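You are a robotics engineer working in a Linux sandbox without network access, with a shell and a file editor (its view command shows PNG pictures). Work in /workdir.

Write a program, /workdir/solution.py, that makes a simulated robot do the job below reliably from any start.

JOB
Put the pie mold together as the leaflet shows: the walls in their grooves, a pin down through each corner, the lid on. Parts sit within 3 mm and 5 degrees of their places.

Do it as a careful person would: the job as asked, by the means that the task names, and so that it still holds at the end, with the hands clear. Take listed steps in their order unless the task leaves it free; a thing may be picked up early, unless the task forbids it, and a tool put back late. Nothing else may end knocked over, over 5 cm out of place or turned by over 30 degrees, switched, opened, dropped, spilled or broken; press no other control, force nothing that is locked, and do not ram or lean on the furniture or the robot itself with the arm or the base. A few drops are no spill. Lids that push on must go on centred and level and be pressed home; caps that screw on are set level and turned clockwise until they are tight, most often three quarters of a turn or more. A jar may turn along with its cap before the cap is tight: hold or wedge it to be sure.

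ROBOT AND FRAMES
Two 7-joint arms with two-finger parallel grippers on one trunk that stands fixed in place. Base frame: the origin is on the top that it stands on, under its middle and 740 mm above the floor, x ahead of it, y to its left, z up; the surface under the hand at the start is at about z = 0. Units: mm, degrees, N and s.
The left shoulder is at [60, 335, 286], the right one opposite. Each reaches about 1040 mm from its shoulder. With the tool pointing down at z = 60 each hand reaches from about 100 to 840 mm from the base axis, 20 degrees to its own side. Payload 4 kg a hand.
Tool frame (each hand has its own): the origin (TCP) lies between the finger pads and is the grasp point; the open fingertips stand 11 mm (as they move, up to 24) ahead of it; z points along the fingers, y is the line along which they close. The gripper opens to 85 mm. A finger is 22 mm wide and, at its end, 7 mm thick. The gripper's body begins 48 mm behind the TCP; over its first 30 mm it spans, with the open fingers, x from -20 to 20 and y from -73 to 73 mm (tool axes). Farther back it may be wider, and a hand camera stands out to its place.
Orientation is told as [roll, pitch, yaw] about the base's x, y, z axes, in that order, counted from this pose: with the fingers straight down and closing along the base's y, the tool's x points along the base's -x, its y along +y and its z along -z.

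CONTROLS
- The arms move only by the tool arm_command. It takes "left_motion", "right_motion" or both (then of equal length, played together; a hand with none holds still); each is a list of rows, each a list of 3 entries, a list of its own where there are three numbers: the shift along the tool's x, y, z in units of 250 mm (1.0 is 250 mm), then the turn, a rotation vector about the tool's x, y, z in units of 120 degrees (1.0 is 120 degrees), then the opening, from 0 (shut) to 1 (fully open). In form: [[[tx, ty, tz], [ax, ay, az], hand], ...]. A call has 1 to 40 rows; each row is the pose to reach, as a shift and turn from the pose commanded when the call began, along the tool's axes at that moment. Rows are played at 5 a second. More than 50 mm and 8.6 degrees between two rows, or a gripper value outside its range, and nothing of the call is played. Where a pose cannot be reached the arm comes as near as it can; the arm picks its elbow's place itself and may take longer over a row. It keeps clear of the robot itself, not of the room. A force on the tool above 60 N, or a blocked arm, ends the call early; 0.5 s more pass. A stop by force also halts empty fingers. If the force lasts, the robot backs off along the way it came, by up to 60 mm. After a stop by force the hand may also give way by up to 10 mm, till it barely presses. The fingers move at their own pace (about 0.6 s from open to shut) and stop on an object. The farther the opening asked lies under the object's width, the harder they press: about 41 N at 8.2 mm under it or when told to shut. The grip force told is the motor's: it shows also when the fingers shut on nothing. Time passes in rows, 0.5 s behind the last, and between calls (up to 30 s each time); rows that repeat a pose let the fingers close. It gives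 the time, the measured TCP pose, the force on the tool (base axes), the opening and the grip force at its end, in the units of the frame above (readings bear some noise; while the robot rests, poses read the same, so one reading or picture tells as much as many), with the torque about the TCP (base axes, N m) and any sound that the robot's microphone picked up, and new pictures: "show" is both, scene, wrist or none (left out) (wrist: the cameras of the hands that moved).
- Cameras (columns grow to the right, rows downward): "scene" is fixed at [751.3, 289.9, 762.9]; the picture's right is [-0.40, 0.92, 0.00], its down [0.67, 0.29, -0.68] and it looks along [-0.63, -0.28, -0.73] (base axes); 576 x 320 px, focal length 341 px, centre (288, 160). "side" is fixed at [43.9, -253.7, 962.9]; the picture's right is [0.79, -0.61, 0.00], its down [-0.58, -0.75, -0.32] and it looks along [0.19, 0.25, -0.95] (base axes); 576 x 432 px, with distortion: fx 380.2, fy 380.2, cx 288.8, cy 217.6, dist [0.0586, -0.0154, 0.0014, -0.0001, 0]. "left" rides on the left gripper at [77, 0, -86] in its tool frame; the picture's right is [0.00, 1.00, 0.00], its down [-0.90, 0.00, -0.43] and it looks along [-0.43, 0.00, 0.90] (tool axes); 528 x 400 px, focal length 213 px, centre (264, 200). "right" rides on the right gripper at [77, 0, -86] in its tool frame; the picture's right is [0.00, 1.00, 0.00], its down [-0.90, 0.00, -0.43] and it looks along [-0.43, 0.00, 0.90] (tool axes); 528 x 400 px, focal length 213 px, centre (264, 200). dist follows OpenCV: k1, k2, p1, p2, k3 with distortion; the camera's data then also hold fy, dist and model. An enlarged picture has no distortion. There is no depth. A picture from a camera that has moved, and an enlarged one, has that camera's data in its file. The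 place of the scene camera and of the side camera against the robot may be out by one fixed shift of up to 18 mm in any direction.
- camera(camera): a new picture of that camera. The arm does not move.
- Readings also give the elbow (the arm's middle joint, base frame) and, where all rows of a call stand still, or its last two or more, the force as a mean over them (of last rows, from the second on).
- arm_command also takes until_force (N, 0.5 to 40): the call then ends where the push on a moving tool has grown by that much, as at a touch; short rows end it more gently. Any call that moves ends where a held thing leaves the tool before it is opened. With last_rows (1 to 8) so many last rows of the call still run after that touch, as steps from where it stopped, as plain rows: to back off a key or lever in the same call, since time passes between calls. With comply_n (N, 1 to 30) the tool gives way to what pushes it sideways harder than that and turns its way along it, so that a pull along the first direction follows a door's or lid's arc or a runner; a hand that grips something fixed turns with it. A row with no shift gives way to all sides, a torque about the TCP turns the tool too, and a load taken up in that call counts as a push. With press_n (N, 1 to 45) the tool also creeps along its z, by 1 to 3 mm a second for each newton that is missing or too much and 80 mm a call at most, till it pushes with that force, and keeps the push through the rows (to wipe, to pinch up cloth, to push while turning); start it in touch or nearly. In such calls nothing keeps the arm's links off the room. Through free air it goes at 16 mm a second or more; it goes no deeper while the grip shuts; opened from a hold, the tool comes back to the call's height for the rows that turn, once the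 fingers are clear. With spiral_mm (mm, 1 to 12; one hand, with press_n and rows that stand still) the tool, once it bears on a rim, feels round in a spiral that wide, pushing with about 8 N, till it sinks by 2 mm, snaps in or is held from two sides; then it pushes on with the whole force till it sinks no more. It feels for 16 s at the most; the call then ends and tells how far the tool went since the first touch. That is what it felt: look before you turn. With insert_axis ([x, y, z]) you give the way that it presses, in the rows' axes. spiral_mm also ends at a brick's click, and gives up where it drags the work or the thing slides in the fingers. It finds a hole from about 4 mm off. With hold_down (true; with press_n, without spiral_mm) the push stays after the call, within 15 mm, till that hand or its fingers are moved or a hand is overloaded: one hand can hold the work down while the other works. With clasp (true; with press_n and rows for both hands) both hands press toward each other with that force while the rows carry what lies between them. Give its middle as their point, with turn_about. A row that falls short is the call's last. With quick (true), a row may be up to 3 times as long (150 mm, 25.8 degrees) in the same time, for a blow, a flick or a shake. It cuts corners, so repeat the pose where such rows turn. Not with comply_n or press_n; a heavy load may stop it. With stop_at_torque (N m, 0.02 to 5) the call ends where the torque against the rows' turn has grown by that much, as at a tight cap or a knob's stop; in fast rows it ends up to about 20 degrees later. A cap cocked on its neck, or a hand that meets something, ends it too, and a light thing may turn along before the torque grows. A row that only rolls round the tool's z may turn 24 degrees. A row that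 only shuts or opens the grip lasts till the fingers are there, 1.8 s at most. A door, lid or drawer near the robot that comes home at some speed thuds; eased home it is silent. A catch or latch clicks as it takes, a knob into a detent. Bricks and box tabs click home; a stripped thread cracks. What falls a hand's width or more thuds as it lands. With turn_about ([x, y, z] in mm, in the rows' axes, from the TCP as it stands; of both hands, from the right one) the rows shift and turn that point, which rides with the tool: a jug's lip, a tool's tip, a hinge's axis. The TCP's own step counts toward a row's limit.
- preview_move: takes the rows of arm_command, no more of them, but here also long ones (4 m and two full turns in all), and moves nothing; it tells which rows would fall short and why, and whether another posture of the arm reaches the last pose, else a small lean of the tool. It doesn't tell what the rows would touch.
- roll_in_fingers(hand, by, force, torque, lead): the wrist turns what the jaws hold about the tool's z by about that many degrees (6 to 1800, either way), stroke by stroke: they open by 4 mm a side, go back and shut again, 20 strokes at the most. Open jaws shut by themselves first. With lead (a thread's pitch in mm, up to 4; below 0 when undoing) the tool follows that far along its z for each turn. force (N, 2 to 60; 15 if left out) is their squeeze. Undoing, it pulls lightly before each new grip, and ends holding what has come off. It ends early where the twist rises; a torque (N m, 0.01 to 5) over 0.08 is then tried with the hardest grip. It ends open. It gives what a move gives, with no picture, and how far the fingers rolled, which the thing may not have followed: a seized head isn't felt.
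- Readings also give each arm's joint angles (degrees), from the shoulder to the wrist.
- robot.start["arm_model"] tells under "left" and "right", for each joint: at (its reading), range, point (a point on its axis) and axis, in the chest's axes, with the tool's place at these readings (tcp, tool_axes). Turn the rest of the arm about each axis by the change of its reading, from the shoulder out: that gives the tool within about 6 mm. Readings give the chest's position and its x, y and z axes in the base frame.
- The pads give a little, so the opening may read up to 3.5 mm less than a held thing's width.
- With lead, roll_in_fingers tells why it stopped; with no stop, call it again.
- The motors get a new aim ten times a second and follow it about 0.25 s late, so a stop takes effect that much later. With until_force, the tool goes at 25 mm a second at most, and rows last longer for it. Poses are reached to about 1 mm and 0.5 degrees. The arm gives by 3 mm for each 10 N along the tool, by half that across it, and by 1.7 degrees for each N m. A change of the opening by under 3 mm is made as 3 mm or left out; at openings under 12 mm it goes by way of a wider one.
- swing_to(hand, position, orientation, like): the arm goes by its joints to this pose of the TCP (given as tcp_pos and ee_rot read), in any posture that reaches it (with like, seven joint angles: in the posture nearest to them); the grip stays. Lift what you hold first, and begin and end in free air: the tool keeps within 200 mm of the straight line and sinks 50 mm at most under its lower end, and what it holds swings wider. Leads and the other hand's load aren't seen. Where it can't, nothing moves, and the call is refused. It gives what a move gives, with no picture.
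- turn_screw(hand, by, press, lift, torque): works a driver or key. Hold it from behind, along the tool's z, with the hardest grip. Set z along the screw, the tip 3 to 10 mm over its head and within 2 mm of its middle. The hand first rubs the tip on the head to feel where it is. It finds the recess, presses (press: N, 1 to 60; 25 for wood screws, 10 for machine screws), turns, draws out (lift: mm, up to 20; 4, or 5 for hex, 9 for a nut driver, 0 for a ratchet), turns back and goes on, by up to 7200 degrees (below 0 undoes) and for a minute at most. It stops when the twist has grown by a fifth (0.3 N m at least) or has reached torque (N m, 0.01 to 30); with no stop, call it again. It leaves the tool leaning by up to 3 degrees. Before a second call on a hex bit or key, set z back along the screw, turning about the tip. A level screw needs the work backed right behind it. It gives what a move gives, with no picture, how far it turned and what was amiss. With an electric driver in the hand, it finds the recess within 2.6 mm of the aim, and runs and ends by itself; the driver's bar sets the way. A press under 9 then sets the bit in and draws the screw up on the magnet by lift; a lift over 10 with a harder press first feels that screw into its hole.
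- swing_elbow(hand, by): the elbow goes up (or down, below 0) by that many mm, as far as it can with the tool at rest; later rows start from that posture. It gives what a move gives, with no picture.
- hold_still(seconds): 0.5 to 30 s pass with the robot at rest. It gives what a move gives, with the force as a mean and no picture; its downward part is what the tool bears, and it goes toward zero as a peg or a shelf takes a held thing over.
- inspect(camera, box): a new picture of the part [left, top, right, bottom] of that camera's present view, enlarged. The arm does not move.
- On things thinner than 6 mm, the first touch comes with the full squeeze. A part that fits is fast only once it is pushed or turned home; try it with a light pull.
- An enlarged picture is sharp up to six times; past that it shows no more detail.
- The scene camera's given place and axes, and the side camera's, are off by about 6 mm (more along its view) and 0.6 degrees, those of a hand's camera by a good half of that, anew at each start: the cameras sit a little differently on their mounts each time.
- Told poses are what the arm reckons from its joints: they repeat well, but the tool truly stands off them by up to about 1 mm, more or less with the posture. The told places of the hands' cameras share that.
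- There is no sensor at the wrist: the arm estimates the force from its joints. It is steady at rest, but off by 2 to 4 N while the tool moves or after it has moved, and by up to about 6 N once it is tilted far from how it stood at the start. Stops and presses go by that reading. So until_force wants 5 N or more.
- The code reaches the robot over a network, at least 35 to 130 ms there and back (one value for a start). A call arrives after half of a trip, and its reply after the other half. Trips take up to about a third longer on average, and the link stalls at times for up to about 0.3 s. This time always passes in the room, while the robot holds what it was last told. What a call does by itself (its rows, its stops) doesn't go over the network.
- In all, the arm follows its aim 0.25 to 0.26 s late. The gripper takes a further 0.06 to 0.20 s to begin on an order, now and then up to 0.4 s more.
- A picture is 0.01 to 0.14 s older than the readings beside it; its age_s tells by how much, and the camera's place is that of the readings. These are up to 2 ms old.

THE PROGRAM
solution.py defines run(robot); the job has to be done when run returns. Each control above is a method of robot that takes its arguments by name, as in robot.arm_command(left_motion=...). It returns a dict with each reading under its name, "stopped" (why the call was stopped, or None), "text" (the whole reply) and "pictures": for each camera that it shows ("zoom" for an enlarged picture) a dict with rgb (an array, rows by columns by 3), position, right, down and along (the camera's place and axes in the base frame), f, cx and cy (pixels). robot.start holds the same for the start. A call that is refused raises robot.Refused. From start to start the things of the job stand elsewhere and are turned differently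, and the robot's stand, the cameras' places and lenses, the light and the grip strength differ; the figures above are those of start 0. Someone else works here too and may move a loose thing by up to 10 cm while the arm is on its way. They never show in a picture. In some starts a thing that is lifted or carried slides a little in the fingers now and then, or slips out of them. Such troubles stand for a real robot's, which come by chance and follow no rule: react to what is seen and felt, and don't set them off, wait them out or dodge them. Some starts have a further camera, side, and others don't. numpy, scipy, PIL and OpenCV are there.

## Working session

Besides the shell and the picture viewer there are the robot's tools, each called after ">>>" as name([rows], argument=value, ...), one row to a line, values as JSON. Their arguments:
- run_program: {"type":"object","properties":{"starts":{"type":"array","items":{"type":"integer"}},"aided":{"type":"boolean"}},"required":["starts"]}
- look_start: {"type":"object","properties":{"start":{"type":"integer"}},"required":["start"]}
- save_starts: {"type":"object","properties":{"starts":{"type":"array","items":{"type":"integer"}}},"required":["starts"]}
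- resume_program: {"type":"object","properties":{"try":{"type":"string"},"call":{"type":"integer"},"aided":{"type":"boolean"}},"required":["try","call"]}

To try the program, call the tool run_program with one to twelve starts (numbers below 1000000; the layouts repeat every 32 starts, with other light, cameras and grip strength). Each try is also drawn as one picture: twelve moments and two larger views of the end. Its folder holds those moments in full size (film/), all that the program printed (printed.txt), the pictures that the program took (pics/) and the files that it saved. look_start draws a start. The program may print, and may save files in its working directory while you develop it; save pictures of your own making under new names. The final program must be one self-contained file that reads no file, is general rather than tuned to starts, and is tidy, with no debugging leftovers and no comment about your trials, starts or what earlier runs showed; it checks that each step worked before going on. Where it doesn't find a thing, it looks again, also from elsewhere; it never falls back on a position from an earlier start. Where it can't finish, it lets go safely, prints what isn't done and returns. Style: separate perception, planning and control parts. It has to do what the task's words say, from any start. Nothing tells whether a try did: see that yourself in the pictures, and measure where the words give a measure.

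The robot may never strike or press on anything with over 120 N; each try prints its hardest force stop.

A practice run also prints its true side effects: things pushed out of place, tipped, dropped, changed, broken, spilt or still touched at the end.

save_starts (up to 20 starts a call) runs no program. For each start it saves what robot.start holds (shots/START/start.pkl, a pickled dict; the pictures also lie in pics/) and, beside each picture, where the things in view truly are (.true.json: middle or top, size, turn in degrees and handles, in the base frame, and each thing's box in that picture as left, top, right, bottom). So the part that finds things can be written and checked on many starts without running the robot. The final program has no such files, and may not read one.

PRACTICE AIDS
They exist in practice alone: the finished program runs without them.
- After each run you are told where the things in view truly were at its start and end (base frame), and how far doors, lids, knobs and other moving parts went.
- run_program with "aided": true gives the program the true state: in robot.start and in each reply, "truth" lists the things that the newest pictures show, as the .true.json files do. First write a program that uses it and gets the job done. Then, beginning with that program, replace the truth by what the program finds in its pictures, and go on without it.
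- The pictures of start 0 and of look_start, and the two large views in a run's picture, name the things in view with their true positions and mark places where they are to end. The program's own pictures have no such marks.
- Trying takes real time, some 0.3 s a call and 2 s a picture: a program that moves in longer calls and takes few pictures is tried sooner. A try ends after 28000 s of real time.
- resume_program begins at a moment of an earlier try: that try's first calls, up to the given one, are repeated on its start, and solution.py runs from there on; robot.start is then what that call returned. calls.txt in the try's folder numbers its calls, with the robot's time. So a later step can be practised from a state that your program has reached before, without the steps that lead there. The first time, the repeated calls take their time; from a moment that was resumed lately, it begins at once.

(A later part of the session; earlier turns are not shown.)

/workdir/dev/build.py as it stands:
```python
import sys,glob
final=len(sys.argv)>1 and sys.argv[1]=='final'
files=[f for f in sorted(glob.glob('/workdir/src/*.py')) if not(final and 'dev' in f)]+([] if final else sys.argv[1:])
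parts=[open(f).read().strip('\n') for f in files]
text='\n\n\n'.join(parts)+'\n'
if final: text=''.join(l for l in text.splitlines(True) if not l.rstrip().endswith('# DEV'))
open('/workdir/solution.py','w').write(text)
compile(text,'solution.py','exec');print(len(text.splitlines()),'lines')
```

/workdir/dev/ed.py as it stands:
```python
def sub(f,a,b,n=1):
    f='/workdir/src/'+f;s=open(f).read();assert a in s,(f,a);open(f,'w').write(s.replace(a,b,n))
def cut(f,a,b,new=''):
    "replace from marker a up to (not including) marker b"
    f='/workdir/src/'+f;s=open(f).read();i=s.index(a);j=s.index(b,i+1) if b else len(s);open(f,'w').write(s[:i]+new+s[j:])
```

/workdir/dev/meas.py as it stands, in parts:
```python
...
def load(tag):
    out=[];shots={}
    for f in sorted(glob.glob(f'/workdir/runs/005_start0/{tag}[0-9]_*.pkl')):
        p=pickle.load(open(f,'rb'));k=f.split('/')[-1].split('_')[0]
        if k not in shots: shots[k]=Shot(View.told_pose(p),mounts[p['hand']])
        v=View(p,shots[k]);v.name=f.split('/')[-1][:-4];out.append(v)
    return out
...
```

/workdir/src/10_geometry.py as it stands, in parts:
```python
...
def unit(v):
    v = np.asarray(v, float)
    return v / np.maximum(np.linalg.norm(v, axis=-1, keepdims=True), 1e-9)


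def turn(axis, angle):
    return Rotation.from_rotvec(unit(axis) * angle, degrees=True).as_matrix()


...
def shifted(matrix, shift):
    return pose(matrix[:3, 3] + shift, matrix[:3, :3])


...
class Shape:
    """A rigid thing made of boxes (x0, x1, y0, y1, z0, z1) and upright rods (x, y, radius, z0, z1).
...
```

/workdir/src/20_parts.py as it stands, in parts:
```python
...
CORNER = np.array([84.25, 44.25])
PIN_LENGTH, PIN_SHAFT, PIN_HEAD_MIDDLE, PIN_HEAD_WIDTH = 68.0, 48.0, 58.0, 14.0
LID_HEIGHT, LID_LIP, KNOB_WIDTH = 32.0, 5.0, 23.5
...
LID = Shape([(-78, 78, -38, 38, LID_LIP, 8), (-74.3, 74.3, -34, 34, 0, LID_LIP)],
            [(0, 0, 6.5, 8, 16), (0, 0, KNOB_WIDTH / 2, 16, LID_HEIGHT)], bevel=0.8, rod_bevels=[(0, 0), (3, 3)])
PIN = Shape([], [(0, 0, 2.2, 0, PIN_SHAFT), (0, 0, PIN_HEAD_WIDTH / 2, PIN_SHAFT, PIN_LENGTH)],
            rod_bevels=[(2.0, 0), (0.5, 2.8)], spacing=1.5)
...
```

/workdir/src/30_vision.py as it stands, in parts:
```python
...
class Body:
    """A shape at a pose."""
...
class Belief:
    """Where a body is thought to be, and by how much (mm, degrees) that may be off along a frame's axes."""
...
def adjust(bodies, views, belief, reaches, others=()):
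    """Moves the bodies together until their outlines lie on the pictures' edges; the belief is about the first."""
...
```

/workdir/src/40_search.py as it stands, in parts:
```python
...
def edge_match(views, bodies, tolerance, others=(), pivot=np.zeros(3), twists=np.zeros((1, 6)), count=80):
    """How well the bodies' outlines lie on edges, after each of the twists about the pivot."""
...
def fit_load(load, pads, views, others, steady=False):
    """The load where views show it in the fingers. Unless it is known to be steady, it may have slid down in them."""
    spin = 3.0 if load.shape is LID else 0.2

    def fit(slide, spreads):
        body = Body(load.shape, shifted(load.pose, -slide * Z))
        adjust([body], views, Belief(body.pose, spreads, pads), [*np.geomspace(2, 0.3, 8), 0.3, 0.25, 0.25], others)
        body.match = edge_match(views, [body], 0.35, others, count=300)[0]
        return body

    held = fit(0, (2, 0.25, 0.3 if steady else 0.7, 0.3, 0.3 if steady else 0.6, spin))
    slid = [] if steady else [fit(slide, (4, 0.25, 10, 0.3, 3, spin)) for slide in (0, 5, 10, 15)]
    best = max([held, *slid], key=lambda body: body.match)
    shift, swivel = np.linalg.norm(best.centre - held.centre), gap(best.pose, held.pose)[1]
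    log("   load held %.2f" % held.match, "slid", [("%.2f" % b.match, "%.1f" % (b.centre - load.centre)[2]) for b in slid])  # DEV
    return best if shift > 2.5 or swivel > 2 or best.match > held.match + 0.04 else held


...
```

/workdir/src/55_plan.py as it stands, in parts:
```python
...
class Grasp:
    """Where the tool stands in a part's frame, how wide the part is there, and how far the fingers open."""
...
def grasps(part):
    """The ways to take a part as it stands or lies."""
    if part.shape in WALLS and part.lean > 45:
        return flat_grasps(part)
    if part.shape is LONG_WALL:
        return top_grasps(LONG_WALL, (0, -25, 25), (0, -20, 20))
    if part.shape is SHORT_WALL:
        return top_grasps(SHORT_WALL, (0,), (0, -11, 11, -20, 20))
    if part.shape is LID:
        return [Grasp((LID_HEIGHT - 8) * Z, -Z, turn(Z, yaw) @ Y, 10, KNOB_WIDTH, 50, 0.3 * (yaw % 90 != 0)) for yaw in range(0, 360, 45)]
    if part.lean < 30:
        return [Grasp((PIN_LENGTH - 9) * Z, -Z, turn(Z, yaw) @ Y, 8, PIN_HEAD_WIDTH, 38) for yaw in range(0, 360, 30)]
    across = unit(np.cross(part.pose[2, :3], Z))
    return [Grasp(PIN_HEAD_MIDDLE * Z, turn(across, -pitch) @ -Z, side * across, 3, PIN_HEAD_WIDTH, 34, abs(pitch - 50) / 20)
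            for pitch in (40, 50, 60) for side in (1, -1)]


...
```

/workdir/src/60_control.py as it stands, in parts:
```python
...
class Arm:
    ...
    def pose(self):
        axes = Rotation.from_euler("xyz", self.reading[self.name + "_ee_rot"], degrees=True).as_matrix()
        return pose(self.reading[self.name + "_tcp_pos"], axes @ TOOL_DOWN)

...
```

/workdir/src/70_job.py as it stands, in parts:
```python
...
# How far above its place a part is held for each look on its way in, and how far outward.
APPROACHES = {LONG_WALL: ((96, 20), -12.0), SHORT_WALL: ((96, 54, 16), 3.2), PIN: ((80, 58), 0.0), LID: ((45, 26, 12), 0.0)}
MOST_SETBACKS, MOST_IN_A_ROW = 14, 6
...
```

View /workdir/dev/m.png

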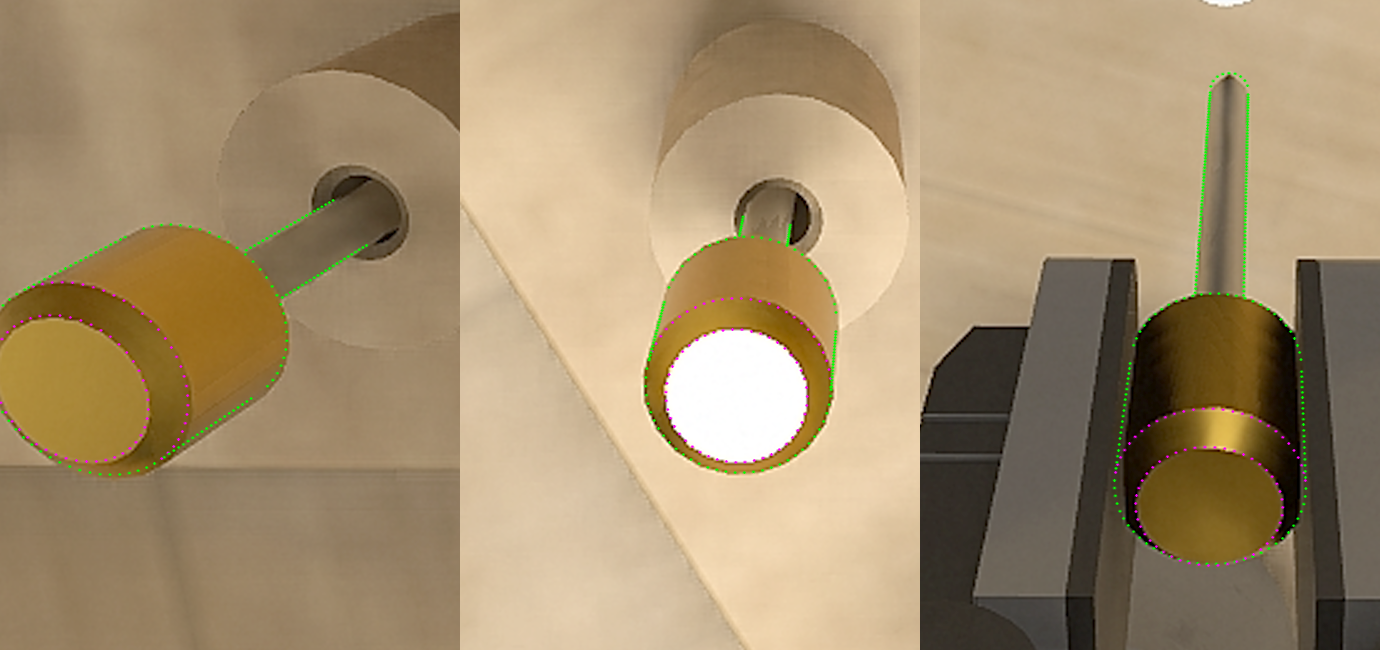

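```bash
cd /workdir && python - <<'E'
exec(open('/workdir/dev/ed.py').read())
sub('20_parts.py','= 68.0, 48.0, 58.0, 14.0','= 68.0, 50.0, 59.0, 13.5')
cut('20_parts.py','PIN = Shape','WALLS = ','''PIN = Shape([], [(0, 0, 2.0, 0, 51.5), (0, 0, PIN_HEAD_WIDTH / 2, 51.5, 66)], [(0, 0, 5, PIN_LENGTH, 1)], spacing=1.2)
''')
cut('40_search.py','    spin = 3.0 if load.shape is LID','    best = max([held','''    spin, pitch = 3.0 if load.shape is LID else 0.2, 1.5 if load.shape is PIN else 0.6
    across = unit(pads[:3, 1] * [1, 1, 0])
    upright = pose(pads[:3, 3], np.stack([np.cross(across, Z), across, Z], 1))

    def fit(slide, spreads):
        body = Body(load.shape, shifted(load.pose, -slide * Z))
        adjust([body], views, Belief(body.pose, spreads, upright), [*np.geomspace(1.6, 0.3, 7), 0.3, 0.25, 0.25], others)
        body.match = edge_match(views, [body], 0.35, others, count=300)[0]
        return body

    held = fit(0, (1.5, 0.25, 0.3, 0.3, 0.3, spin) if steady else (1.0, 0.25, 0.7, 0.3, pitch, spin))
    slid = [] if steady else [fit(slide, (1.2, 0.25, 8, 0.3, 3, spin)) for slide in range(0, 19, 3)]
''')
sub('55_plan.py','Grasp((PIN_LENGTH - 9) * Z, -Z, turn(Z, yaw) @ Y, 8,','Grasp(PIN_HEAD_MIDDLE * Z, -Z, turn(Z, yaw) @ Y, 7.5,')
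sub('70_job.py','PIN: ((80, 58), 0.0)','PIN: ((85, 60), 0.0)')
E
python dev/build.py
```

```text
1968 lines
```

>>> run_program(starts=[0,4,6,10], aided=true)

```text
start 0: the program ran to its end; ended at 989 s after 699 calls; force stops 0; side effects: none; picture: runs/015_start0/film.png
truly, at the start (base frame, mm): pie mold base middle [257.0, 92.0, 4.0], turned -104.0 degrees; long mold wall middle [295.0, 304.0, 41.0], turned 0.0 degrees; short mold wall middle [264.0, -289.0, 33.0], turned 20.0 degrees; long mold wall middle [298.0, 438.0, 33.0], turned -173.0 degrees; short mold wall middle [131.0, -201.0, 33.0], turned 62.0 degrees; corner pin middle [226.0, 241.0, 42.0], turned -90.0 degrees; corner pin middle [291.0, 241.0, 42.0], turned -90.0 degrees; corner pin middle [211.0, -79.0, 42.0], turned -90.0 degrees; corner pin middle [276.0, -79.0, 42.0], turned -90.0 degrees; pie mold lid middle [357.0, -155.0, 24.0], turned -90.0 degrees; leaflet middle [540.0, -57.0, 133.0], turned -87.0 degrees; mold parts board middle [295.0, -150.0, 17.0], turned -90.0 degrees; mold parts board middle [295.0, 310.0, 17.0], turned -90.0 degrees; sweet bun middle [857.0, 109.0, 286.0]
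truly, at the end (base frame, mm): pie mold base middle [257.0, 92.0, 4.0], turned -104.0 degrees; long mold wall middle [217.0, 102.0, 37.0], turned -103.0 degrees; short mold wall middle [238.0, 13.0, 37.0], turned -14.0 degrees; long mold wall middle [296.0, 81.0, 37.0], turned 76.0 degrees; short mold wall middle [276.0, 170.0, 37.0], turned 166.0 degrees; corner pin middle [195.0, 20.0, 54.0], turned -134.0 degrees; corner pin middle [234.0, 185.0, 54.0], turned -104.0 degrees; corner pin middle [279.0, -2.0, 54.0], turned -74.0 degrees; corner pin middle [321.0, 163.0, 54.0], turned -45.0 degrees; pie mold lid middle [258.0, 91.0, 79.0], turned -104.0 degrees; mold parts board middle [295.0, -150.0, 17.0], turned -90.0 degrees; leaflet middle [540.0, -57.0, 133.0], turned -87.0 degrees; mold parts board middle [295.0, 310.0, 17.0], turned -90.0 degrees
setback: the right arm was stopped: stopped in row 5 (right hand): the held thing left the tool; the commanded pose is now the measured one
the pie mold is together

start 4: the program ran to its end; ended at 767 s after 559 calls; force stops 0; side effects: none; picture: runs/015_start4/film.png
truly, at the start (base frame, mm): pie mold base middle [267.0, 91.0, 4.0], turned -112.0 degrees; long mold wall middle [265.0, 333.0, 41.0], turned -3.0 degrees; short mold wall middle [127.0, -229.0, 33.0], turned 142.0 degrees; long mold wall middle [268.0, 398.0, 41.0], turned -3.0 degrees; short mold wall middle [347.0, -280.0, 33.0], turned 178.0 degrees; corner pin middle [193.0, 273.0, 42.0], turned -93.0 degrees; corner pin middle [257.0, 270.0, 42.0], turned -93.0 degrees; corner pin middle [211.0, -79.0, 42.0], turned -90.0 degrees; corner pin middle [276.0, -79.0, 42.0], turned -90.0 degrees; pie mold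 lid middle [357.0, -155.0, 24.0], turned -90.0 degrees; leaflet middle [531.0, -6.0, 133.0], turned -87.0 degrees; mold parts board middle [295.0, -150.0, 17.0], turned -90.0 degrees; mold parts board middle [265.0, 339.0, 17.0], turned -93.0 degrees; sweet bun middle [857.0, 109.0, 286.0]; sweet bun middle [872.0, -17.0, 284.0]; chocolate cookie middle [844.0, 129.0, 119.0], turned -96.0 degrees
truly, at the end (base frame, mm): pie mold base middle [266.0, 91.0, 4.0], turned -112.0 degrees; long mold wall middle [303.0, 75.0, 37.0], turned 68.0 degrees; short mold wall middle [127.0, -229.0, 33.0], turned 142.0 degrees; long mold wall middle [195.0, 120.0, 10.0], turned -112.0 degrees; short mold wall middle [370.0, 36.0, 33.0], turned -89.0 degrees; corner pin middle [193.0, 273.0, 42.0], turned -93.0 degrees; corner pin middle [257.0, 270.0, 42.0], turned -93.0 degrees; corner pin middle [211.0, -79.0, 42.0], turned -90.0 degrees; corner pin middle [276.0, -79.0, 42.0], turned -90.0 degrees; pie mold lid middle [357.0, -155.0, 24.0], turned -90.0 degrees; mold parts board middle [295.0, -150.0, 17.0], turned -90.0 degrees; leaflet middle [531.0, -6.0, 133.0], turned -87.0 degrees; mold parts board middle [265.0, 339.0, 17.0], turned -93.0 degrees
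setback: a short wall does not go in
a long wall does not sit in its place
setback: no long wall is in reach
setback: no long wall is in reach
setback: no long wall is in reach
setback: no long wall is in reach
not in place: long wall, short wall, short wall, corner pin, corner pin, corner pin, corner pin, lid

start 6: the program ran to its end; ended at 800 s after 628 calls; force stops 0; side effects: none; picture: runs/015_start6/film.png
truly, at the start (base frame, mm): pie mold base middle [264.0, 76.0, 4.0], turned -99.0 degrees; long mold wall middle [267.0, 277.0, 41.0], turned -176.0 degrees; short mold wall middle [246.0, -156.0, 41.0], turned 0.0 degrees; long mold wall middle [339.0, 443.0, 33.0], turned -170.0 degrees; short mold wall middle [141.0, -222.0, 33.0], turned 137.0 degrees; corner pin middle [226.0, 240.0, 42.0], turned -90.0 degrees; corner pin middle [291.0, 241.0, 42.0], turned -90.0 degrees; corner pin middle [212.0, -79.0, 42.0], turned -90.0 degrees; corner pin middle [277.0, -79.0, 42.0], turned -90.0 degrees; pie mold lid middle [358.0, -156.0, 24.0], turned -90.0 degrees; leaflet middle [540.0, 38.0, 133.0], turned -87.0 degrees; mold parts board middle [295.0, 310.0, 17.0], turned -90.0 degrees; mold parts board middle [296.0, -150.0, 17.0], turned -90.0 degrees; sweet bun middle [857.0, 109.0, 286.0]
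truly, at the end (base frame, mm): pie mold base middle [264.0, 76.0, 4.0], turned -99.0 degrees; long mold wall middle [180.0, 90.0, 10.0], turned -99.0 degrees; short mold wall middle [251.0, -4.0, 37.0], turned -9.0 degrees; long mold wall middle [304.0, 69.0, 37.0], turned 81.0 degrees; short mold wall middle [276.0, 156.0, 37.0], turned 171.0 degrees; corner pin middle [226.0, 240.0, 42.0], turned -90.0 degrees; corner pin middle [291.0, 241.0, 42.0], turned -90.0 degrees; corner pin middle [212.0, -79.0, 42.0], turned -90.0 degrees; corner pin middle [277.0, -79.0, 42.0], turned -90.0 degrees; pie mold lid middle [358.0, -156.0, 24.0], turned -90.0 degrees; leaflet middle [540.0, 38.0, 133.0], turned -87.0 degrees; mold parts board middle [296.0, -150.0, 17.0], turned -90.0 degrees; mold parts board middle [295.0, 310.0, 17.0], turned -90.0 degrees; cherry cookie middle [850.0, 39.0, 119.0], turned -78.0 degrees; chocolate cookie middle [844.0, 129.0, 119.0], turned -96.0 degrees; chip cookie middle [857.0, -50.0, 119.0], turned -83.0 degrees
a long wall does not sit in its place
setback: a long wall cannot be taken
setback: no long wall is in reach
setback: no long wall is in reach
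setback: no long wall is in reach
setback: no long wall is in reach
not in place: long wall, corner pin, corner pin, corner pin, corner pin, lid

start 10: the program ran to its end; ended at 867 s after 661 calls; force stops 0; side effects: none; picture: runs/015_start10/film.png
truly, at the start (base frame, mm): pie mold base middle [253.0, 79.0, 4.0], turned -58.0 degrees; long mold wall middle [295.0, 304.0, 41.0], turned 0.0 degrees; short mold wall middle [203.0, -170.0, 41.0], turned -171.0 degrees; long mold wall middle [321.0, 343.0, 41.0], turned 177.0 degrees; short mold wall middle [256.0, -292.0, 33.0], turned 11.0 degrees; corner pin middle [226.0, 240.0, 42.0], turned -90.0 degrees; corner pin middle [291.0, 241.0, 42.0], turned -90.0 degrees; corner pin middle [210.0, -79.0, 42.0], turned -90.0 degrees; corner pin middle [276.0, -79.0, 42.0], turned -90.0 degrees; pie mold lid middle [357.0, -155.0, 24.0], turned -90.0 degrees; leaflet middle [540.0, 49.0, 133.0], turned -93.0 degrees; mold parts board middle [295.0, 310.0, 17.0], turned -90.0 degrees; mold parts board middle [295.0, -150.0, 17.0], turned -90.0 degrees; chocolate cookie middle [844.0, 129.0, 119.0], turned -96.0 degrees; cherry cookie middle [850.0, 39.0, 119.0], turned -78.0 degrees
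truly, at the end (base frame, mm): pie mold base middle [253.0, 79.0, 4.0], turned -58.0 degrees; long mold wall middle [192.0, 40.0, 10.0], turned -58.0 degrees; short mold wall middle [203.0, -170.0, 41.0], turned -171.0 degrees; long mold wall middle [287.0, 101.0, 37.0], turned 122.0 degrees; short mold wall middle [295.0, 10.0, 37.0], turned 31.0 degrees; corner pin middle [226.0, 240.0, 42.0], turned -90.0 degrees; corner pin middle [291.0, 241.0, 42.0], turned -90.0 degrees; corner pin middle [210.0, -79.0, 42.0], turned -90.0 degrees; corner pin middle [276.0, -79.0, 42.0], turned -90.0 degrees; pie mold lid middle [357.0, -155.0, 24.0], turned -90.0 degrees; leaflet middle [540.0, 49.0, 133.0], turned -93.0 degrees; mold parts board middle [295.0, 310.0, 17.0], turned -90.0 degrees; mold parts board middle [295.0, -150.0, 17.0], turned -90.0 degrees
setback: the right arm was stopped: stopped in row 1 (right hand): the held thing left the tool; the commanded pose is now the measured one
a long wall does not sit in its place
setback: a long wall is not where it was
setback: no long wall is in reach
setback: no long wall is in reach
setback: no long wall is in reach
setback: no long wall is in reach
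not in place: long wall, short wall, corner pin, corner pin, corner pin, corner pin, lid
```

```bash
cd /workdir && for s in 4 6 10; do echo == $s; n=$(grep -nE "misfit long 0\.[0-2]|SETBACK" runs/015_start$s/log.txt | head -1 | cut -d: -f2 | awk '{print $1}'); dev/L $s $((n-75)) $n | grep -v "find \[" | cut -c1-140| tail -42; done
```

```text
== 4
228 load short 0.52 [298.4 168.3 89.7] yaw=-22.3 lean=0.4 <[0.4 -0.7 0.7] -0 t0> [-0. 0.1 0.2 -0. -0.2 0.]
228 mold 0.64 base 0.00 [266.4 90.2 2.9] yaw=67.8 lean=0.2 <[0.4 -0.8 -1.1] -0 t0> rel [3.55 -0.39 53.98 -0.45 -0.05 -0.07]
234 feel True [-0.1 -0.1 23.4] [-0.2 -0.3 0.7]
235 wiggle [0.4 0.3 1.4] [-0.4 0.1 3.9]
236 feel False [-0.2 0.5 -0.4] [1. -0.8 -0.5]
239 load short 0.41 [296.7 168.9 39.5] yaw=-22.4 lean=2.4 <[0.7 -0.1 -13.5] -0 t12> [-0.8 0.1 12.2 -0.1 -2.6 -0.]
239 mold 0.60 base 0.00 [266.6 90.3 3.5] yaw=67.5 lean=0.4 <[0.6 -0.7 -0.5] -0 t0> rel [3.28 3.55 3.11 2.73 0.35 0.06]
244 feel False [-0. -0.4 3.1] [-1.7 0.7 7.9]
244 rim: pitch 0.4 rise 8.9
245 feel False [0. 0.3 -3.1] [-0.5 -0.6 -2.2]
251 load short 0.48 [297.9 168.9 130.6] yaw=-22.3 lean=0.3 <[0.9 -0.1 -13.4] -0 t10> [-1.1 0.1 12. -0.1 -2.5 0.]
251 mold 0.51 base 0.00 [266.5 89.8 2.5] yaw=67.6 lean=0.3 <[0.5 -1.2 -1.5] -0 t0> rel [3.91 0.7 95.48 -0.14 -0.1 0.11]
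256 feel False [0.2 -0. -0.4] [1.1 0.4 -0.6]
259 load short 0.45 [298.6 167.4 89.] yaw=-22.4 lean=0.6 <[1.6 -0.6 -13.] -0 t10> [-0.9 0.1 12. -0.1 -2.6 0.]
259 mold 0.60 base 0.00 [266.8 90.2 2.9] yaw=67.7 lean=0.3 <[0.8 -0.8 -1.1] -0 t0> rel [2.54 -0.36 53.33 0.23 0.52 -0.02]
264 feel False [0.3 0.1 0.1] [0.4 -0.4 0.5]
267 load short 0.41 [298.9 167.8 51.4] yaw=-22.3 lean=0.4 <[0.9 -1.2 -12.6] -0 t10> [-0.7 0. 12. -0.1 -2.4 -0.]
267 mold 0.62 base 0.00 [266.4 90.2 3.1] yaw=67.7 lean=0.3 <[0.4 -0.8 -0.9] -0 t0> rel [3.41 -0.96 15.5 -0.16 0.05 0.05]
272 feel False [-0. 0.1 4.3] [-1.2 1.1 10.5]
272 rim: pitch 0.1 rise 7.7
273 feel False [0.5 0.2 -4.1] [0.6 -0.2 -1.8]
279 load short 0.46 [298.2 167.9 131.9] yaw=-22.4 lean=0.5 <[1.2 -1.1 -13.1] -0 t10> [-0.9 0.1 11.9 -0.1 -2.4 0.]
279 mold 0.51 base 0.00 [266.4 89.5 2.3] yaw=67.8 lean=0.3 <[0.4 -1.5 -1.7] -0 t0> rel [3.5 -0.43 96.98 -0.23 -0.04 -0.26]
284 feel False [-0.4 0.7 -0.1] [-0.3 -0.3 -0.1]
287 load short 0.43 [297.4 168.5 89.1] yaw=-21.9 lean=0.1 <[1.4 -0.5 -12.9] 0 t10> [-0.8 0.1 11.9 -0.1 -2.4 0.]
287 mold 0.58 base 0.00 [266.6 90. 3.1] yaw=67.7 lean=0.3 <[0.6 -1. -0.9] -0 t0> rel [3.51 1.06 53.22 0.37 -0.09 0.4]
292 feel False [-0. 0.1 0.2] [0.1 -0.7 -1.4]
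295 load short 0.42 [299.2 167.6 51.7] yaw=-22.3 lean=2.5 <[2.2 -1.4 -13.3] -0 t10> [-0.5 0. 12.6 -0.1 -0.2 -0.1]
295 mold 0.60 base 0.00 [266.8 90.3 3.5] yaw=67.6 lean=0.3 <[0.8 -0.7 -0.5] -0 t0> rel [3.25 -1.98 15.29 -2.23 -0.1 0.11]
300 feel False [0.4 -0.2 3.9] [0.6 1.6 7.6]
300 rim: pitch 0.5 rise 8.1
301 feel False [0.5 0.1 -3.9] [1.4 0.4 -1.6]
302 SETBACK a short wall does not go in
== 6
306 load short 0.57 [277.4 158.9 91.] yaw=-8.5 lean=1.0 <[1.4 -0.1 1.] -0 t1> [0.2 0.1 -0.4 -0.1 -0.3 -0.1]
306 mold 0.64 base 0.00 [264.5 75.5 4.1] yaw=81.1 lean=0.5 <[0.5 -0.5 0.1] 0 t0> rel [3. 0.84 54.55 0.54 0.27 0.44]
312 feel True [0.2 0.6 21.8] [2.5 -0.6 -0.9]
313 wiggle [0. 0.3 2.4] [1.6 0.3 2.6]
314 feel False [-0.1 0.9 -0.4] [1.4 -0.9 -1.2]
317 load short 0.49 [277.6 159.4 40.6] yaw=-8.8 lean=2.3 <[2.6 -0.6 -11.4] 0 t14> [4.5 -0. 10.5 -0.2 -3. 0.1]
317 mold 0.65 base 0.00 [264.5 75.6 3.9] yaw=81.0 lean=0.2 <[0.5 -0.4 -0.1] -0 t0> rel [3.82 1.43 3.97 2.23 0.39 0.24]
324 feel False [-0.1 -0.1 4.7] [-0.7 0.9 12.2]
324 rim: pitch 0.3 rise 7.4
325 feel False [0. 0.3 -4.7] [1.5 0.8 -2.1]
331 load short 0.53 [278. 157.9 136.8] yaw=-9.1 lean=2.3 <[3. -1.1 -7.2] -0 t10> [4.4 -0.1 5.9 -0. -5.1 0.]
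331 mold 0.55 base 0.00 [264.6 75.8 3.7] yaw=81.3 lean=0.5 <[0.6 -0.2 -0.3] 0 t0> rel [1.68 0.91 100.81 2.11 -0.33 -0.35]
336 feel False [-0.4 -0.2 -0.1] [1.6 1.5 -1.4]
339 load short 0.53 [277.8 158.8 90.5] yaw=-8.6 lean=0.8 <[3.8 -1.2 -7.5] 0 t8> [4.6 -0. 5.6 -0.1 -5. 0.1]
339 mold 0.57 base 0.00 [264. 75. 3.] yaw=81.4 lean=0.8 <[-0. -1. -1.] 0 t0> rel [3.14 -0.89 55.53 -0.49 0.13 0.08]
344 feel False [0. -0.2 0.] [2. -0.1 0.6]
347 load short 0.55 [274.9 158.4 56.2] yaw=-8.7 lean=5.9 <[1.9 -0.6 -1.8] 0 t8> [3.1 0. 1.1 -0. -10.6 -0.]
347 mold 0.58 base 0.00 [264.3 75.3 3.4] yaw=81.1 lean=0.4 <[0.3 -0.7 -0.6] 0 t0> rel [2.62 5.67 20.6 5.85 0.17 0.24]
353 feel True [-0.2 0. 11.] [0.7 0.5 -0.5]
353 rim: pitch -0.0 rise 1.0
361 load short 0.57 [276.2 155. 41.9] yaw=-8.7 lean=0.9 <[1.2 -1. -1.1] 0 t1> [1.9 0. 0.2 0. -10.6 -0.]
361 mold 0.60 base 0.00 [264.5 75.2 3.5] yaw=81.0 lean=0.3 <[0.5 -0.8 -0.5] -0 t0> rel [-0.59 0.81 5.82 -0.07 0.65 0.29]
367 feel True [0.2 0.6 3.3] [-0.9 0. 0.1]
367 left -0.2
381 misfit long 0.63 [305.2 68.4 36.6] yaw=-98.9 lean=0.2 <[1.2 -0.6 -0.4] 0 t0> [0.8 -0.4 0.6]
381 misfit long 0.20 [224.6 80.3 35.8] yaw=81.2 lean=1.2 <[0.6 -1.7 -1.2] 0 t1> [1.2 -0.3 0.2]
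381 misfit short 0.65 [252.4 -4.8 37.] yaw=171.2 lean=0.6 <[1.4 -0.8 0.] 0 t0> [0.4 -0.3 0.6]
381 misfit short 0.62 [277.3 155.3 37.] yaw=-9.0 lean=0.2 <[1.3 -0.7 0.] 0 t0> [0.4 -0.3 0.6]
381 fit long 0.20 [224.6 80.3 35.8] yaw=81.2 lean=1.2 <[0.6 -1.7 -1.2] 0 t1> left 1.6
== 10
59 search mold [(np.float64(0.6771434340861071), array([251.66, 78.75, 4.33]))]
59 mounts [74.05 0.28 -79.28] [76.98 -1.98 -81.21]
59 fit long 0.53 [294.3 303. 41.5] yaw=-179.9 lean=0.8 <[-0.7 -1. 0.5] 0 t0> right 7.4
69 refresh long 0.66 [294.3 305.3 41.4] yaw=179.9 lean=0.3 <[-0.7 1.3 0.4] -0 t0>
73 hover long 0.65 [294.1 304.2 40.5] yaw=180.0 lean=0.8 <[-0.9 0.2 -0.5] -0 t0>
73 final long 0.61 [294.4 305. 41.6] yaw=179.9 lean=0.2 <[-0.6 1. 0.6] -0 t0>
79 feel False [0.1 0.3 -0.1] [1.7 -0.2 -0.8]
81 grip right 2.8 [1.2 -0.1 -0.5]
```

```bash
cd /workdir && dev/L 10 59 330 | grep -v "find \[" | cut -c1-150; grep -B8 -A3 "left the tool" runs/015_start10/log.txt | head -14 | cut -c1-200; echo == 0; dev/L 0 345 | cut -c1-150 | grep -E "fit|left|SETB|find|grip|load"| grep -v "misfit [ls]"
```

```text
59 search mold [(np.float64(0.6771434340861071), array([251.66, 78.75, 4.33]))]
59 mounts [74.05 0.28 -79.28] [76.98 -1.98 -81.21]
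59 fit long 0.53 [294.3 303. 41.5] yaw=-179.9 lean=0.8 <[-0.7 -1. 0.5] 0 t0> right 7.4
69 refresh long 0.66 [294.3 305.3 41.4] yaw=179.9 lean=0.3 <[-0.7 1.3 0.4] -0 t0>
73 hover long 0.65 [294.1 304.2 40.5] yaw=180.0 lean=0.8 <[-0.9 0.2 -0.5] -0 t0>
73 final long 0.61 [294.4 305. 41.6] yaw=179.9 lean=0.2 <[-0.6 1. 0.6] -0 t0>
79 feel False [0.1 0.3 -0.1] [1.7 -0.2 -0.8]
81 grip right 2.8 [1.2 -0.1 -0.5]
137 search mold [(np.float64(0.6800015018989386), array([251.87, 78.69, 4.5]))]
137 mounts [74.05 0.28 -79.28] [76.98 -1.98 -81.21]
137 fit long 0.54 [292.3 302.9 41.6] yaw=-179.2 lean=0.3 <[-0.7 -1.1 0.6] -0 t0> right 6.9
147 refresh long 0.65 [292. 304.9 41.6] yaw=-179.2 lean=0.4 <[-1. 0.9 0.6] -0 t0>
151 hover long 0.63 [291.7 304.1 40.7] yaw=-179.2 lean=0.7 <[-1.3 0.1 -0.3] -0 t0>
151 final long 0.64 [292. 304.6 41.8] yaw=-179.3 lean=0.4 <[-1. 0.6 0.8] -0 t0>
155 feel False [0.6 -0.1 0.5] [-0.9 -0.2 -0.5]
157 grip right 2.8 [-0.9 -0.4 -0.6]
163 load long 0.55 [227. 63.6 133.2] yaw=121.8 lean=0.7 <[-1. 1.6 1.2] -0 t1> [1.4 0.1 1. -0. -0.3 0.1]
163 mold 0.60 base 0.00 [251.7 80.3 4.2] yaw=121.8 lean=0.1 <[-1.3 1.3 0.2] -0 t0> rel [-1.17 -11.13 96.11 -0.76 0.19 0.01]
168 feel False [-0.1 0. 0.2] [-0.9 -2.4 -1.]
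171 load long 0.57 [227.5 65.1 57.4] yaw=121.8 lean=0.1 <[-1.5 1.1 1.4] -0 t0> [1.5 0.2 1. -0. -0.3 0.1]
171 mold 0.62 base 0.00 [251.7 80. 3.8] yaw=121.7 lean=0.1 <[-1.3 1. -0.2] -0 t0> rel [0.01 -12.22 20.73 -0.17 0.03 0.09]
177 feel True [0.4 0.2 13.1] [-1.3 -0.8 -0.1]
177 rim: pitch 0.2 rise -1.1
185 load long 0.53 [217.9 58. 42.9] yaw=121.8 lean=0.2 <[-1.1 1. -0.1] -0 t0> [1.3 0.2 2. -0. -0.4 0.1]
185 mold 0.57 base 0.00 [251.8 79.8 3.8] yaw=121.8 lean=0.0 <[-1.2 0.8 -0.2] -0 t0> rel [-0.62 -0.29 6.15 0.17 0.04 0.05]
191 feel True [0.5 -0.4 3.5] [-1.4 0.6 -0.3]
191 left 0.0
204 misfit long 0.63 [218.8 58.4 37.4] yaw=121.9 lean=0.3 <[0.8 1.4 0.4] -0 t0> [0.4 0.3 0.6]
204 fit long 0.51 [321.1 341.8 41.2] yaw=-2.5 lean=0.3 <[0.1 -1.2 0.2] 1 t0> left 3.0
216 refresh long 0.69 [321.8 343.2 39.6] yaw=-2.6 lean=0.4 <[0.8 0.2 -1.4] 0 t0>
220 hover long 0.62 [322.1 342.7 40.1] yaw=-2.5 lean=1.0 <[1.1 -0.3 -0.9] 0 t0>
220 final long 0.67 [322. 342.9 39.4] yaw=-2.6 lean=0.1 <[1. -0.1 -1.6] 0 t0>
226 feel False [-0.5 -0.4 0.1] [0.6 0.5 -1.3]
228 grip left 2.8 [0.7 0.6 -1.]
234 load long 0.54 [277.6 95.5 133.7] yaw=-58.1 lean=0.3 <[0.6 -0.5 -1.3] -0 t0> [0. -0. 0.2 -0. 0.2 0.]
234 mold 0.68 base 0.00 [253.6 78.5 4.3] yaw=121.8 lean=0.1 <[0.6 -0.5 0.3] -0 t0> rel [1.72 11.58 96.52 0.14 0.29 0.08]
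239 feel False [0.4 0. -0.3] [0.3 -0.1 -2.]
242 load long 0.57 [278.9 93.6 57.5] yaw=-58.1 lean=0.5 <[0.9 -0.4 -1.5] -0 t0> [-0. -0.1 -0.1 0.2 0.5 0.1]
242 mold 0.68 base 0.00 [253.3 78.7 4.] yaw=121.8 lean=0.3 <[0.3 -0.3 0.] -0 t0> rel [-0.96 10.79 20.68 -0.62 0.49 0.14]
248 feel True [-0. -0.2 10.6] [-0.6 -0.9 -0.8]
248 rim: pitch -0.1 rise 1.4
256 load long 0.58 [287.5 100.3 43.8] yaw=-58.3 lean=0.3 <[0.5 -0.7 -0.2] -0 t0> [-0.2 0. -1.5 0.1 0.6 -0.]
256 mold 0.69 base 0.00 [253.2 78.5 4.] yaw=121.9 lean=0.3 <[0.2 -0.5 0.] -0 t0> rel [0.52 0.06 7.06 -0.28 -0.11 -0.16]
263 feel False [0.4 -0.4 3.6] [-0.4 1.6 7.5]
263 left 0.1
276 misfit long 0.67 [219.4 57.7 36.8] yaw=121.9 lean=0.3 <[1.4 0.7 -0.2] -0 t0> [0.4 0.3 0.7]
276 misfit long 0.68 [288.1 100.4 36.6] yaw=-58.3 lean=0.6 <[1.1 0.4 -0.4] -0 t0> [0.6 0.1 0.7]
276 fit short 0.50 [254.8 -292. 33.7] yaw=-169.2 lean=0.8 <[-1.2 0. 0.7] -0 t0> left 2.1
285 refresh short 0.67 [256.6 -292.6 32.7] yaw=-169.0 lean=0.2 <[0.6 -0.6 -0.3] -0 t0>
290 hover short 0.66 [256.9 -292.1 32.8] yaw=-169.1 lean=0.5 <[0.9 -0.1 -0.2] -0 t0>
290 final short 0.69 [256.6 -292.4 32.6] yaw=-169.2 lean=0.2 <[0.6 -0.4 -0.4] -0 t0>
295 feel False [-0.1 0.3 -0.1] [0.4 0.9 -0.2]
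297 grip left 2.8 [0.4 0.7 -0.3]
303 load short 0.60 [299. 8.7 128.] yaw=-148.0 lean=0.2 <[1. 0.7 0.] 0 t0> [0.5 0. 4.4 -0. -0.2 -0.]
303 mold 0.70 base 0.00 [254.2 79.6 4.1] yaw=121.8 lean=0.1 <[1.2 0.6 0.1] -0 t0> rel [-3.03 -0.59 91.06 0.25 0.15 0.2]
308 feel False [0.4 -0. -0.4] [0. -0.2 -3.3]
311 load short 0.59 [299.1 8.2 90.6] yaw=-148.3 lean=0.3 <[1.1 0.2 -0.4] -0 t0> [0.6 0. 4.3 0. -0.1 -0.]
311 mold 0.69 base 0.00 [253.6 79.3 3.2] yaw=121.8 lean=0.3 <[0.6 0.3 -0.8] -0 t0> rel [-3.43 -1.38 54.79 -0.34 0.25 -0.04]
317 feel True [0.1 -0.6 21.6] [1.1 -0.4 -1.2]
318 wiggle [0. 0.5 1.8] [1.2 -0.4 2.8]
319 feel False [-0.6 0.9 -0.4] [-0.2 -0.5 -2.6]
322 load short 0.48 [295.7 7.8 39.9] yaw=-147.9 lean=2.9 <[0.7 0.8 -13.1] 0 t10> [-0.5 0.1 16.1 0.1 -3.2 0.1]
322 mold 0.63 base 0.00 [253.6 79.2 3.4] yaw=121.8 lean=0.4 <[0.6 0.2 -0.6] -0 t0> rel [-1.94 3.49 4.05 3.12 -0.27 0.26]
327 feel False [0. -0.7 2.9] [0.4 0.4 3.6]
327 rim: pitch -0.3 rise 9.1
328 feel False [0.5 0.9 -2.2] [0.5 -0.5 -4.]
  69  32   refresh long 0.66 [294.3 305.3  41.4] yaw=179.9 lean=0.3 <[-0.7  1.3  0.4] -0 t0>
  69  32    snap 2 refresh
  71  34   travel right 15 [270. 309. 165.] [ 62.  62. -38.  36.  32.  88.  97.] 
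  73  34   hover long 0.65 [294.1 304.2  40.5] yaw=180.0 lean=0.8 <[-0.9  0.2 -0.5] -0 t0>
  73  34    snap 3 hover
  73  34   final long 0.61 [294.4 305.   41.6] yaw=179.9 lean=0.2 <[-0.6  1.   0.6] -0 t0>
  79  34    feel False [ 0.1  0.3 -0.1] [ 1.7 -0.2 -0.8]
  81  34   grip right 2.8 [ 1.2 -0.1 -0.5]
  84  34    stopped right stopped in row 1 (right hand): the held thing left the tool; the commanded pose is now the measured one [269.4 310.2 119.4] [ 0.2 -0.5 -0.8]
  84  34   travel right 11 [217.  87. 162.] [ 62.  64. -36.  40.  32.  82.  96.] stopped in row 1 (right hand): the held thing left the tool; the commanded pose is now the measured one
  84  34 SETBACK the right arm was stopped: stopped in row 1 (right hand): the held thing left the tool; the commanded pose is now the measured one
  89  34   travel right 15 [ 254. -237.  351.] [ -4. -14. -21. 109.  -5.  84. 134.] 
  95  34   travel right 6 [254. -47. 351.] [ 14.   8. -48.  93.   6.  82.  88.] 
 101  34   travel right 7 [465. -54. 334.] [  4.  30. -38.  70.   3.  84.  83.] 
== 0
346 fit pin 0.70 [273.7 -78.3 42.1] yaw=-0.2 lean=2.2 <[-2.3 0.7 0.1] 0 t2> left 4.9
365 grip left 13.5 [-0.1 0.5 0.8]
371 load pin 0.74 [320.3 161.6 138.] yaw=46.5 lean=1.8 <[-0.7 -0.4 -1.] 0 t1> [-0.6 0.1 0. 0.1 -1.4 -0.]
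379 load pin 0.67 [320.6 163. 113.6] yaw=46.4 lean=0.4 <[-1.4 -0. -0.4] 0 t1> [-0.8 0.1 0.2 0.1 -1.3 -0.]
384 left -1.0
396 misfit pin 0.78 [320.7 163.3 53.5] yaw=46.4 lean=0.7 <[-0.3 0.3 -0.5] 0 t0> [0.7 -0.3 0.8]
396 fit pin 0.75 [210. -78.7 43.2] yaw=-0.1 lean=1.2 <[-1. 0.3 1.2] 0 t2> left 4.7
414 grip left 13.5 [-0.5 0. 0.2]
420 load pin 0.75 [280. -0.3 138.7] yaw=16.4 lean=1.7 <[-1. 0.7 -0.3] 0 t1> [-0.4 0.1 0.1 -0.2 -1.3 -0.]
428 load pin 0.71 [280.4 -1.3 113.1] yaw=16.0 lean=0.2 <[-0.6 0.7 -0.9] 0 t1> [-0.7 0.1 0.5 -0.2 -0.9 -0.]
433 left -0.5
447 misfit pin 0.74 [320.5 162.6 54.] yaw=46.3 lean=1.6 <[-0.5 -0.4 0.] 0 t0> [0.4 -0.2 0.7]
447 misfit pin 0.74 [280.5 -1.3 54.1] yaw=16.3 lean=1.2 <[1.5 0.7 0.1] 0 t0> [0.1 0.1 0.7]
447 fit pin 0.76 [289.5 241.2 41.5] yaw=-0.1 lean=1.2 <[-1.5 0.2 -0.5] 0 t2> right 5.8
469 grip right 13.5 [-0.6 0.9 1.2]
475 load pin 0.73 [236.2 182. 139.1] yaw=-13.9 lean=0.5 <[-0.8 -1. 0.1] 0 t1> [-0.1 0.1 0.8 -0.1 -1.2 0.]
483 load pin 0.69 [232.4 184.3 113.6] yaw=-13.8 lean=0.0 <[-0.6 -0.7 -0.4] 0 t1> [-0.4 0. 1.3 -0.1 -1.2 -0.]
488 left -0.8
501 misfit pin 0.69 [319.8 162.3 54.7] yaw=46.4 lean=1.4 <[-0.2 -0.7 0.7] 0 t1> [0.1 -0.1 0.7]
501 misfit pin 0.74 [280.1 -1.6 54.6] yaw=16.4 lean=1.0 <[1.1 0.4 0.6] 0 t0> [0.2 -0.2 0.7]
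501 misfit pin 0.77 [234.3 183.5 55.1] yaw=-13.6 lean=0.5 <[0.3 -1.5 1.1] 0 t1> [0.5 -0.4 0.8]
501 fit pin 0.80 [225. 240.3 42.] yaw=-0.2 lean=1.3 <[-1. 0.3 -0.] 0 t2> right 5.2
518 grip right 13.5 [-1.3 0. 1.1]
524 load pin 0.73 [194.7 17.9 140.4] yaw=-43.7 lean=1.2 <[-1.3 -1.1 -0.6] 0 t1> [-0.2 0.1 0.5 -0.6 -0.6 0.]
532 load pin 0.70 [194.6 18.9 114.6] yaw=-44.1 lean=0.9 <[-1.4 -1.1 -1.4] 0 t1> [-0.6 0.1 1.1 -0.3 -0.5 -0.]
537 left -2.5
551 misfit pin 0.70 [320.4 161.6 54.5] yaw=46.0 lean=1.1 <[-0.6 -1.4 0.5] 0 t0> [0.7 0. 0.7]
551 misfit pin 0.75 [278.7 -2.4 53.1] yaw=16.0 lean=1.9 <[-0.3 -0.4 -0.9] 0 t1> [0.4 -0.2 0.7]
551 misfit pin 0.74 [234.4 182.7 54.7] yaw=-14.0 lean=0.5 <[0.4 -2.3 0.7] 0 t0> [0.5 -0.7 0.7]
551 misfit pin 0.71 [194.2 18.8 54.3] yaw=-44.0 lean=0.8 <[-0.8 -1.2 0.3] 0 t1> [1. 0.1 0.7]
551 fit lid 0.76 [355.2 -154.8 25.9] yaw=90.2 lean=0.6 <[-1.8 0.2 1.9] 0 t0> right 1.6
570 grip right 23.9 [-0.1 0.5 2.2]
635 misfit pin 0.74 [320.9 162.1 54.2] yaw=46.2 lean=1.1 <[-0.1 -0.9 0.2] 0 t0> [0.4 -0.4 0.7]
635 misfit pin 0.76 [280.2 -2.1 53.2] yaw=16.2 lean=1.7 <[1.2 -0.1 -0.8] 0 t1> [0.4 -0.3 0.8]
635 misfit pin 0.72 [235. 182.7 54.4] yaw=-13.8 lean=0.8 <[1. -2.3 0.4] 0 t0> [0.5 -1. 0.7]
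635 misfit pin 0.75 [195.3 19. 54.8] yaw=-43.8 lean=0.8 <[0.3 -1. 0.8] 0 t1> [0.9 0.3 0.7]
635 find ['lid 0.78 [354.7 -154. 26.4] yaw=90.1 lean=0.2 <[-2.3 1. 2.4] 0 t0>']
635 fit lid 0.78 [354.7 -154. 26.4] yaw=90.1 lean=0.2 <[-2.3 1. 2.4] 0 t0> left 1.6
655 grip left 23.9 [-0.9 0.2 1.5]
661 load lid 0.57 [258.7 89.7 128.3] yaw=76.2 lean=0.4 <[-0.3 -0.3 1.3] 0 t1> [-0.4 -0. -0.1 -0. 0.5 0.2]
669 load lid 0.58 [258.8 91.1 109.3] yaw=75.7 lean=1.0 <[0.8 0.1 2.3] -0 t1> [-0.3 -0. -0.1 -0. 0.6 0.2]
677 load lid 0.59 [257.7 90.5 94.9] yaw=76.2 lean=0.7 <[0.7 -0.5 1.9] 0 t1> [-0.3 0. -0.1 -0. 0.6 0.2]
684 left -2.0
698 misfit pin 0.74 [320.9 162. 54.1] yaw=46.2 lean=1.0 <[-0.1 -1. 0.1] 0 t0> [0.7 -0.2 0.7]
698 misfit pin 0.79 [279.8 -2.5 53.2] yaw=16.2 lean=1.2 <[0.8 -0.5 -0.8] 0 t1> [0.7 0.3 0.8]
698 misfit pin 0.71 [234.7 183.3 54.3] yaw=-13.8 lean=0.2 <[0.7 -1.7 0.3] 0 t0> [0.6 -0.9 0.7]
698 misfit pin 0.75 [194.8 19.1 54.5] yaw=-43.8 lean=0.6 <[-0.2 -0.9 0.5] 0 t1> [0.5 0.6 0.7]
```

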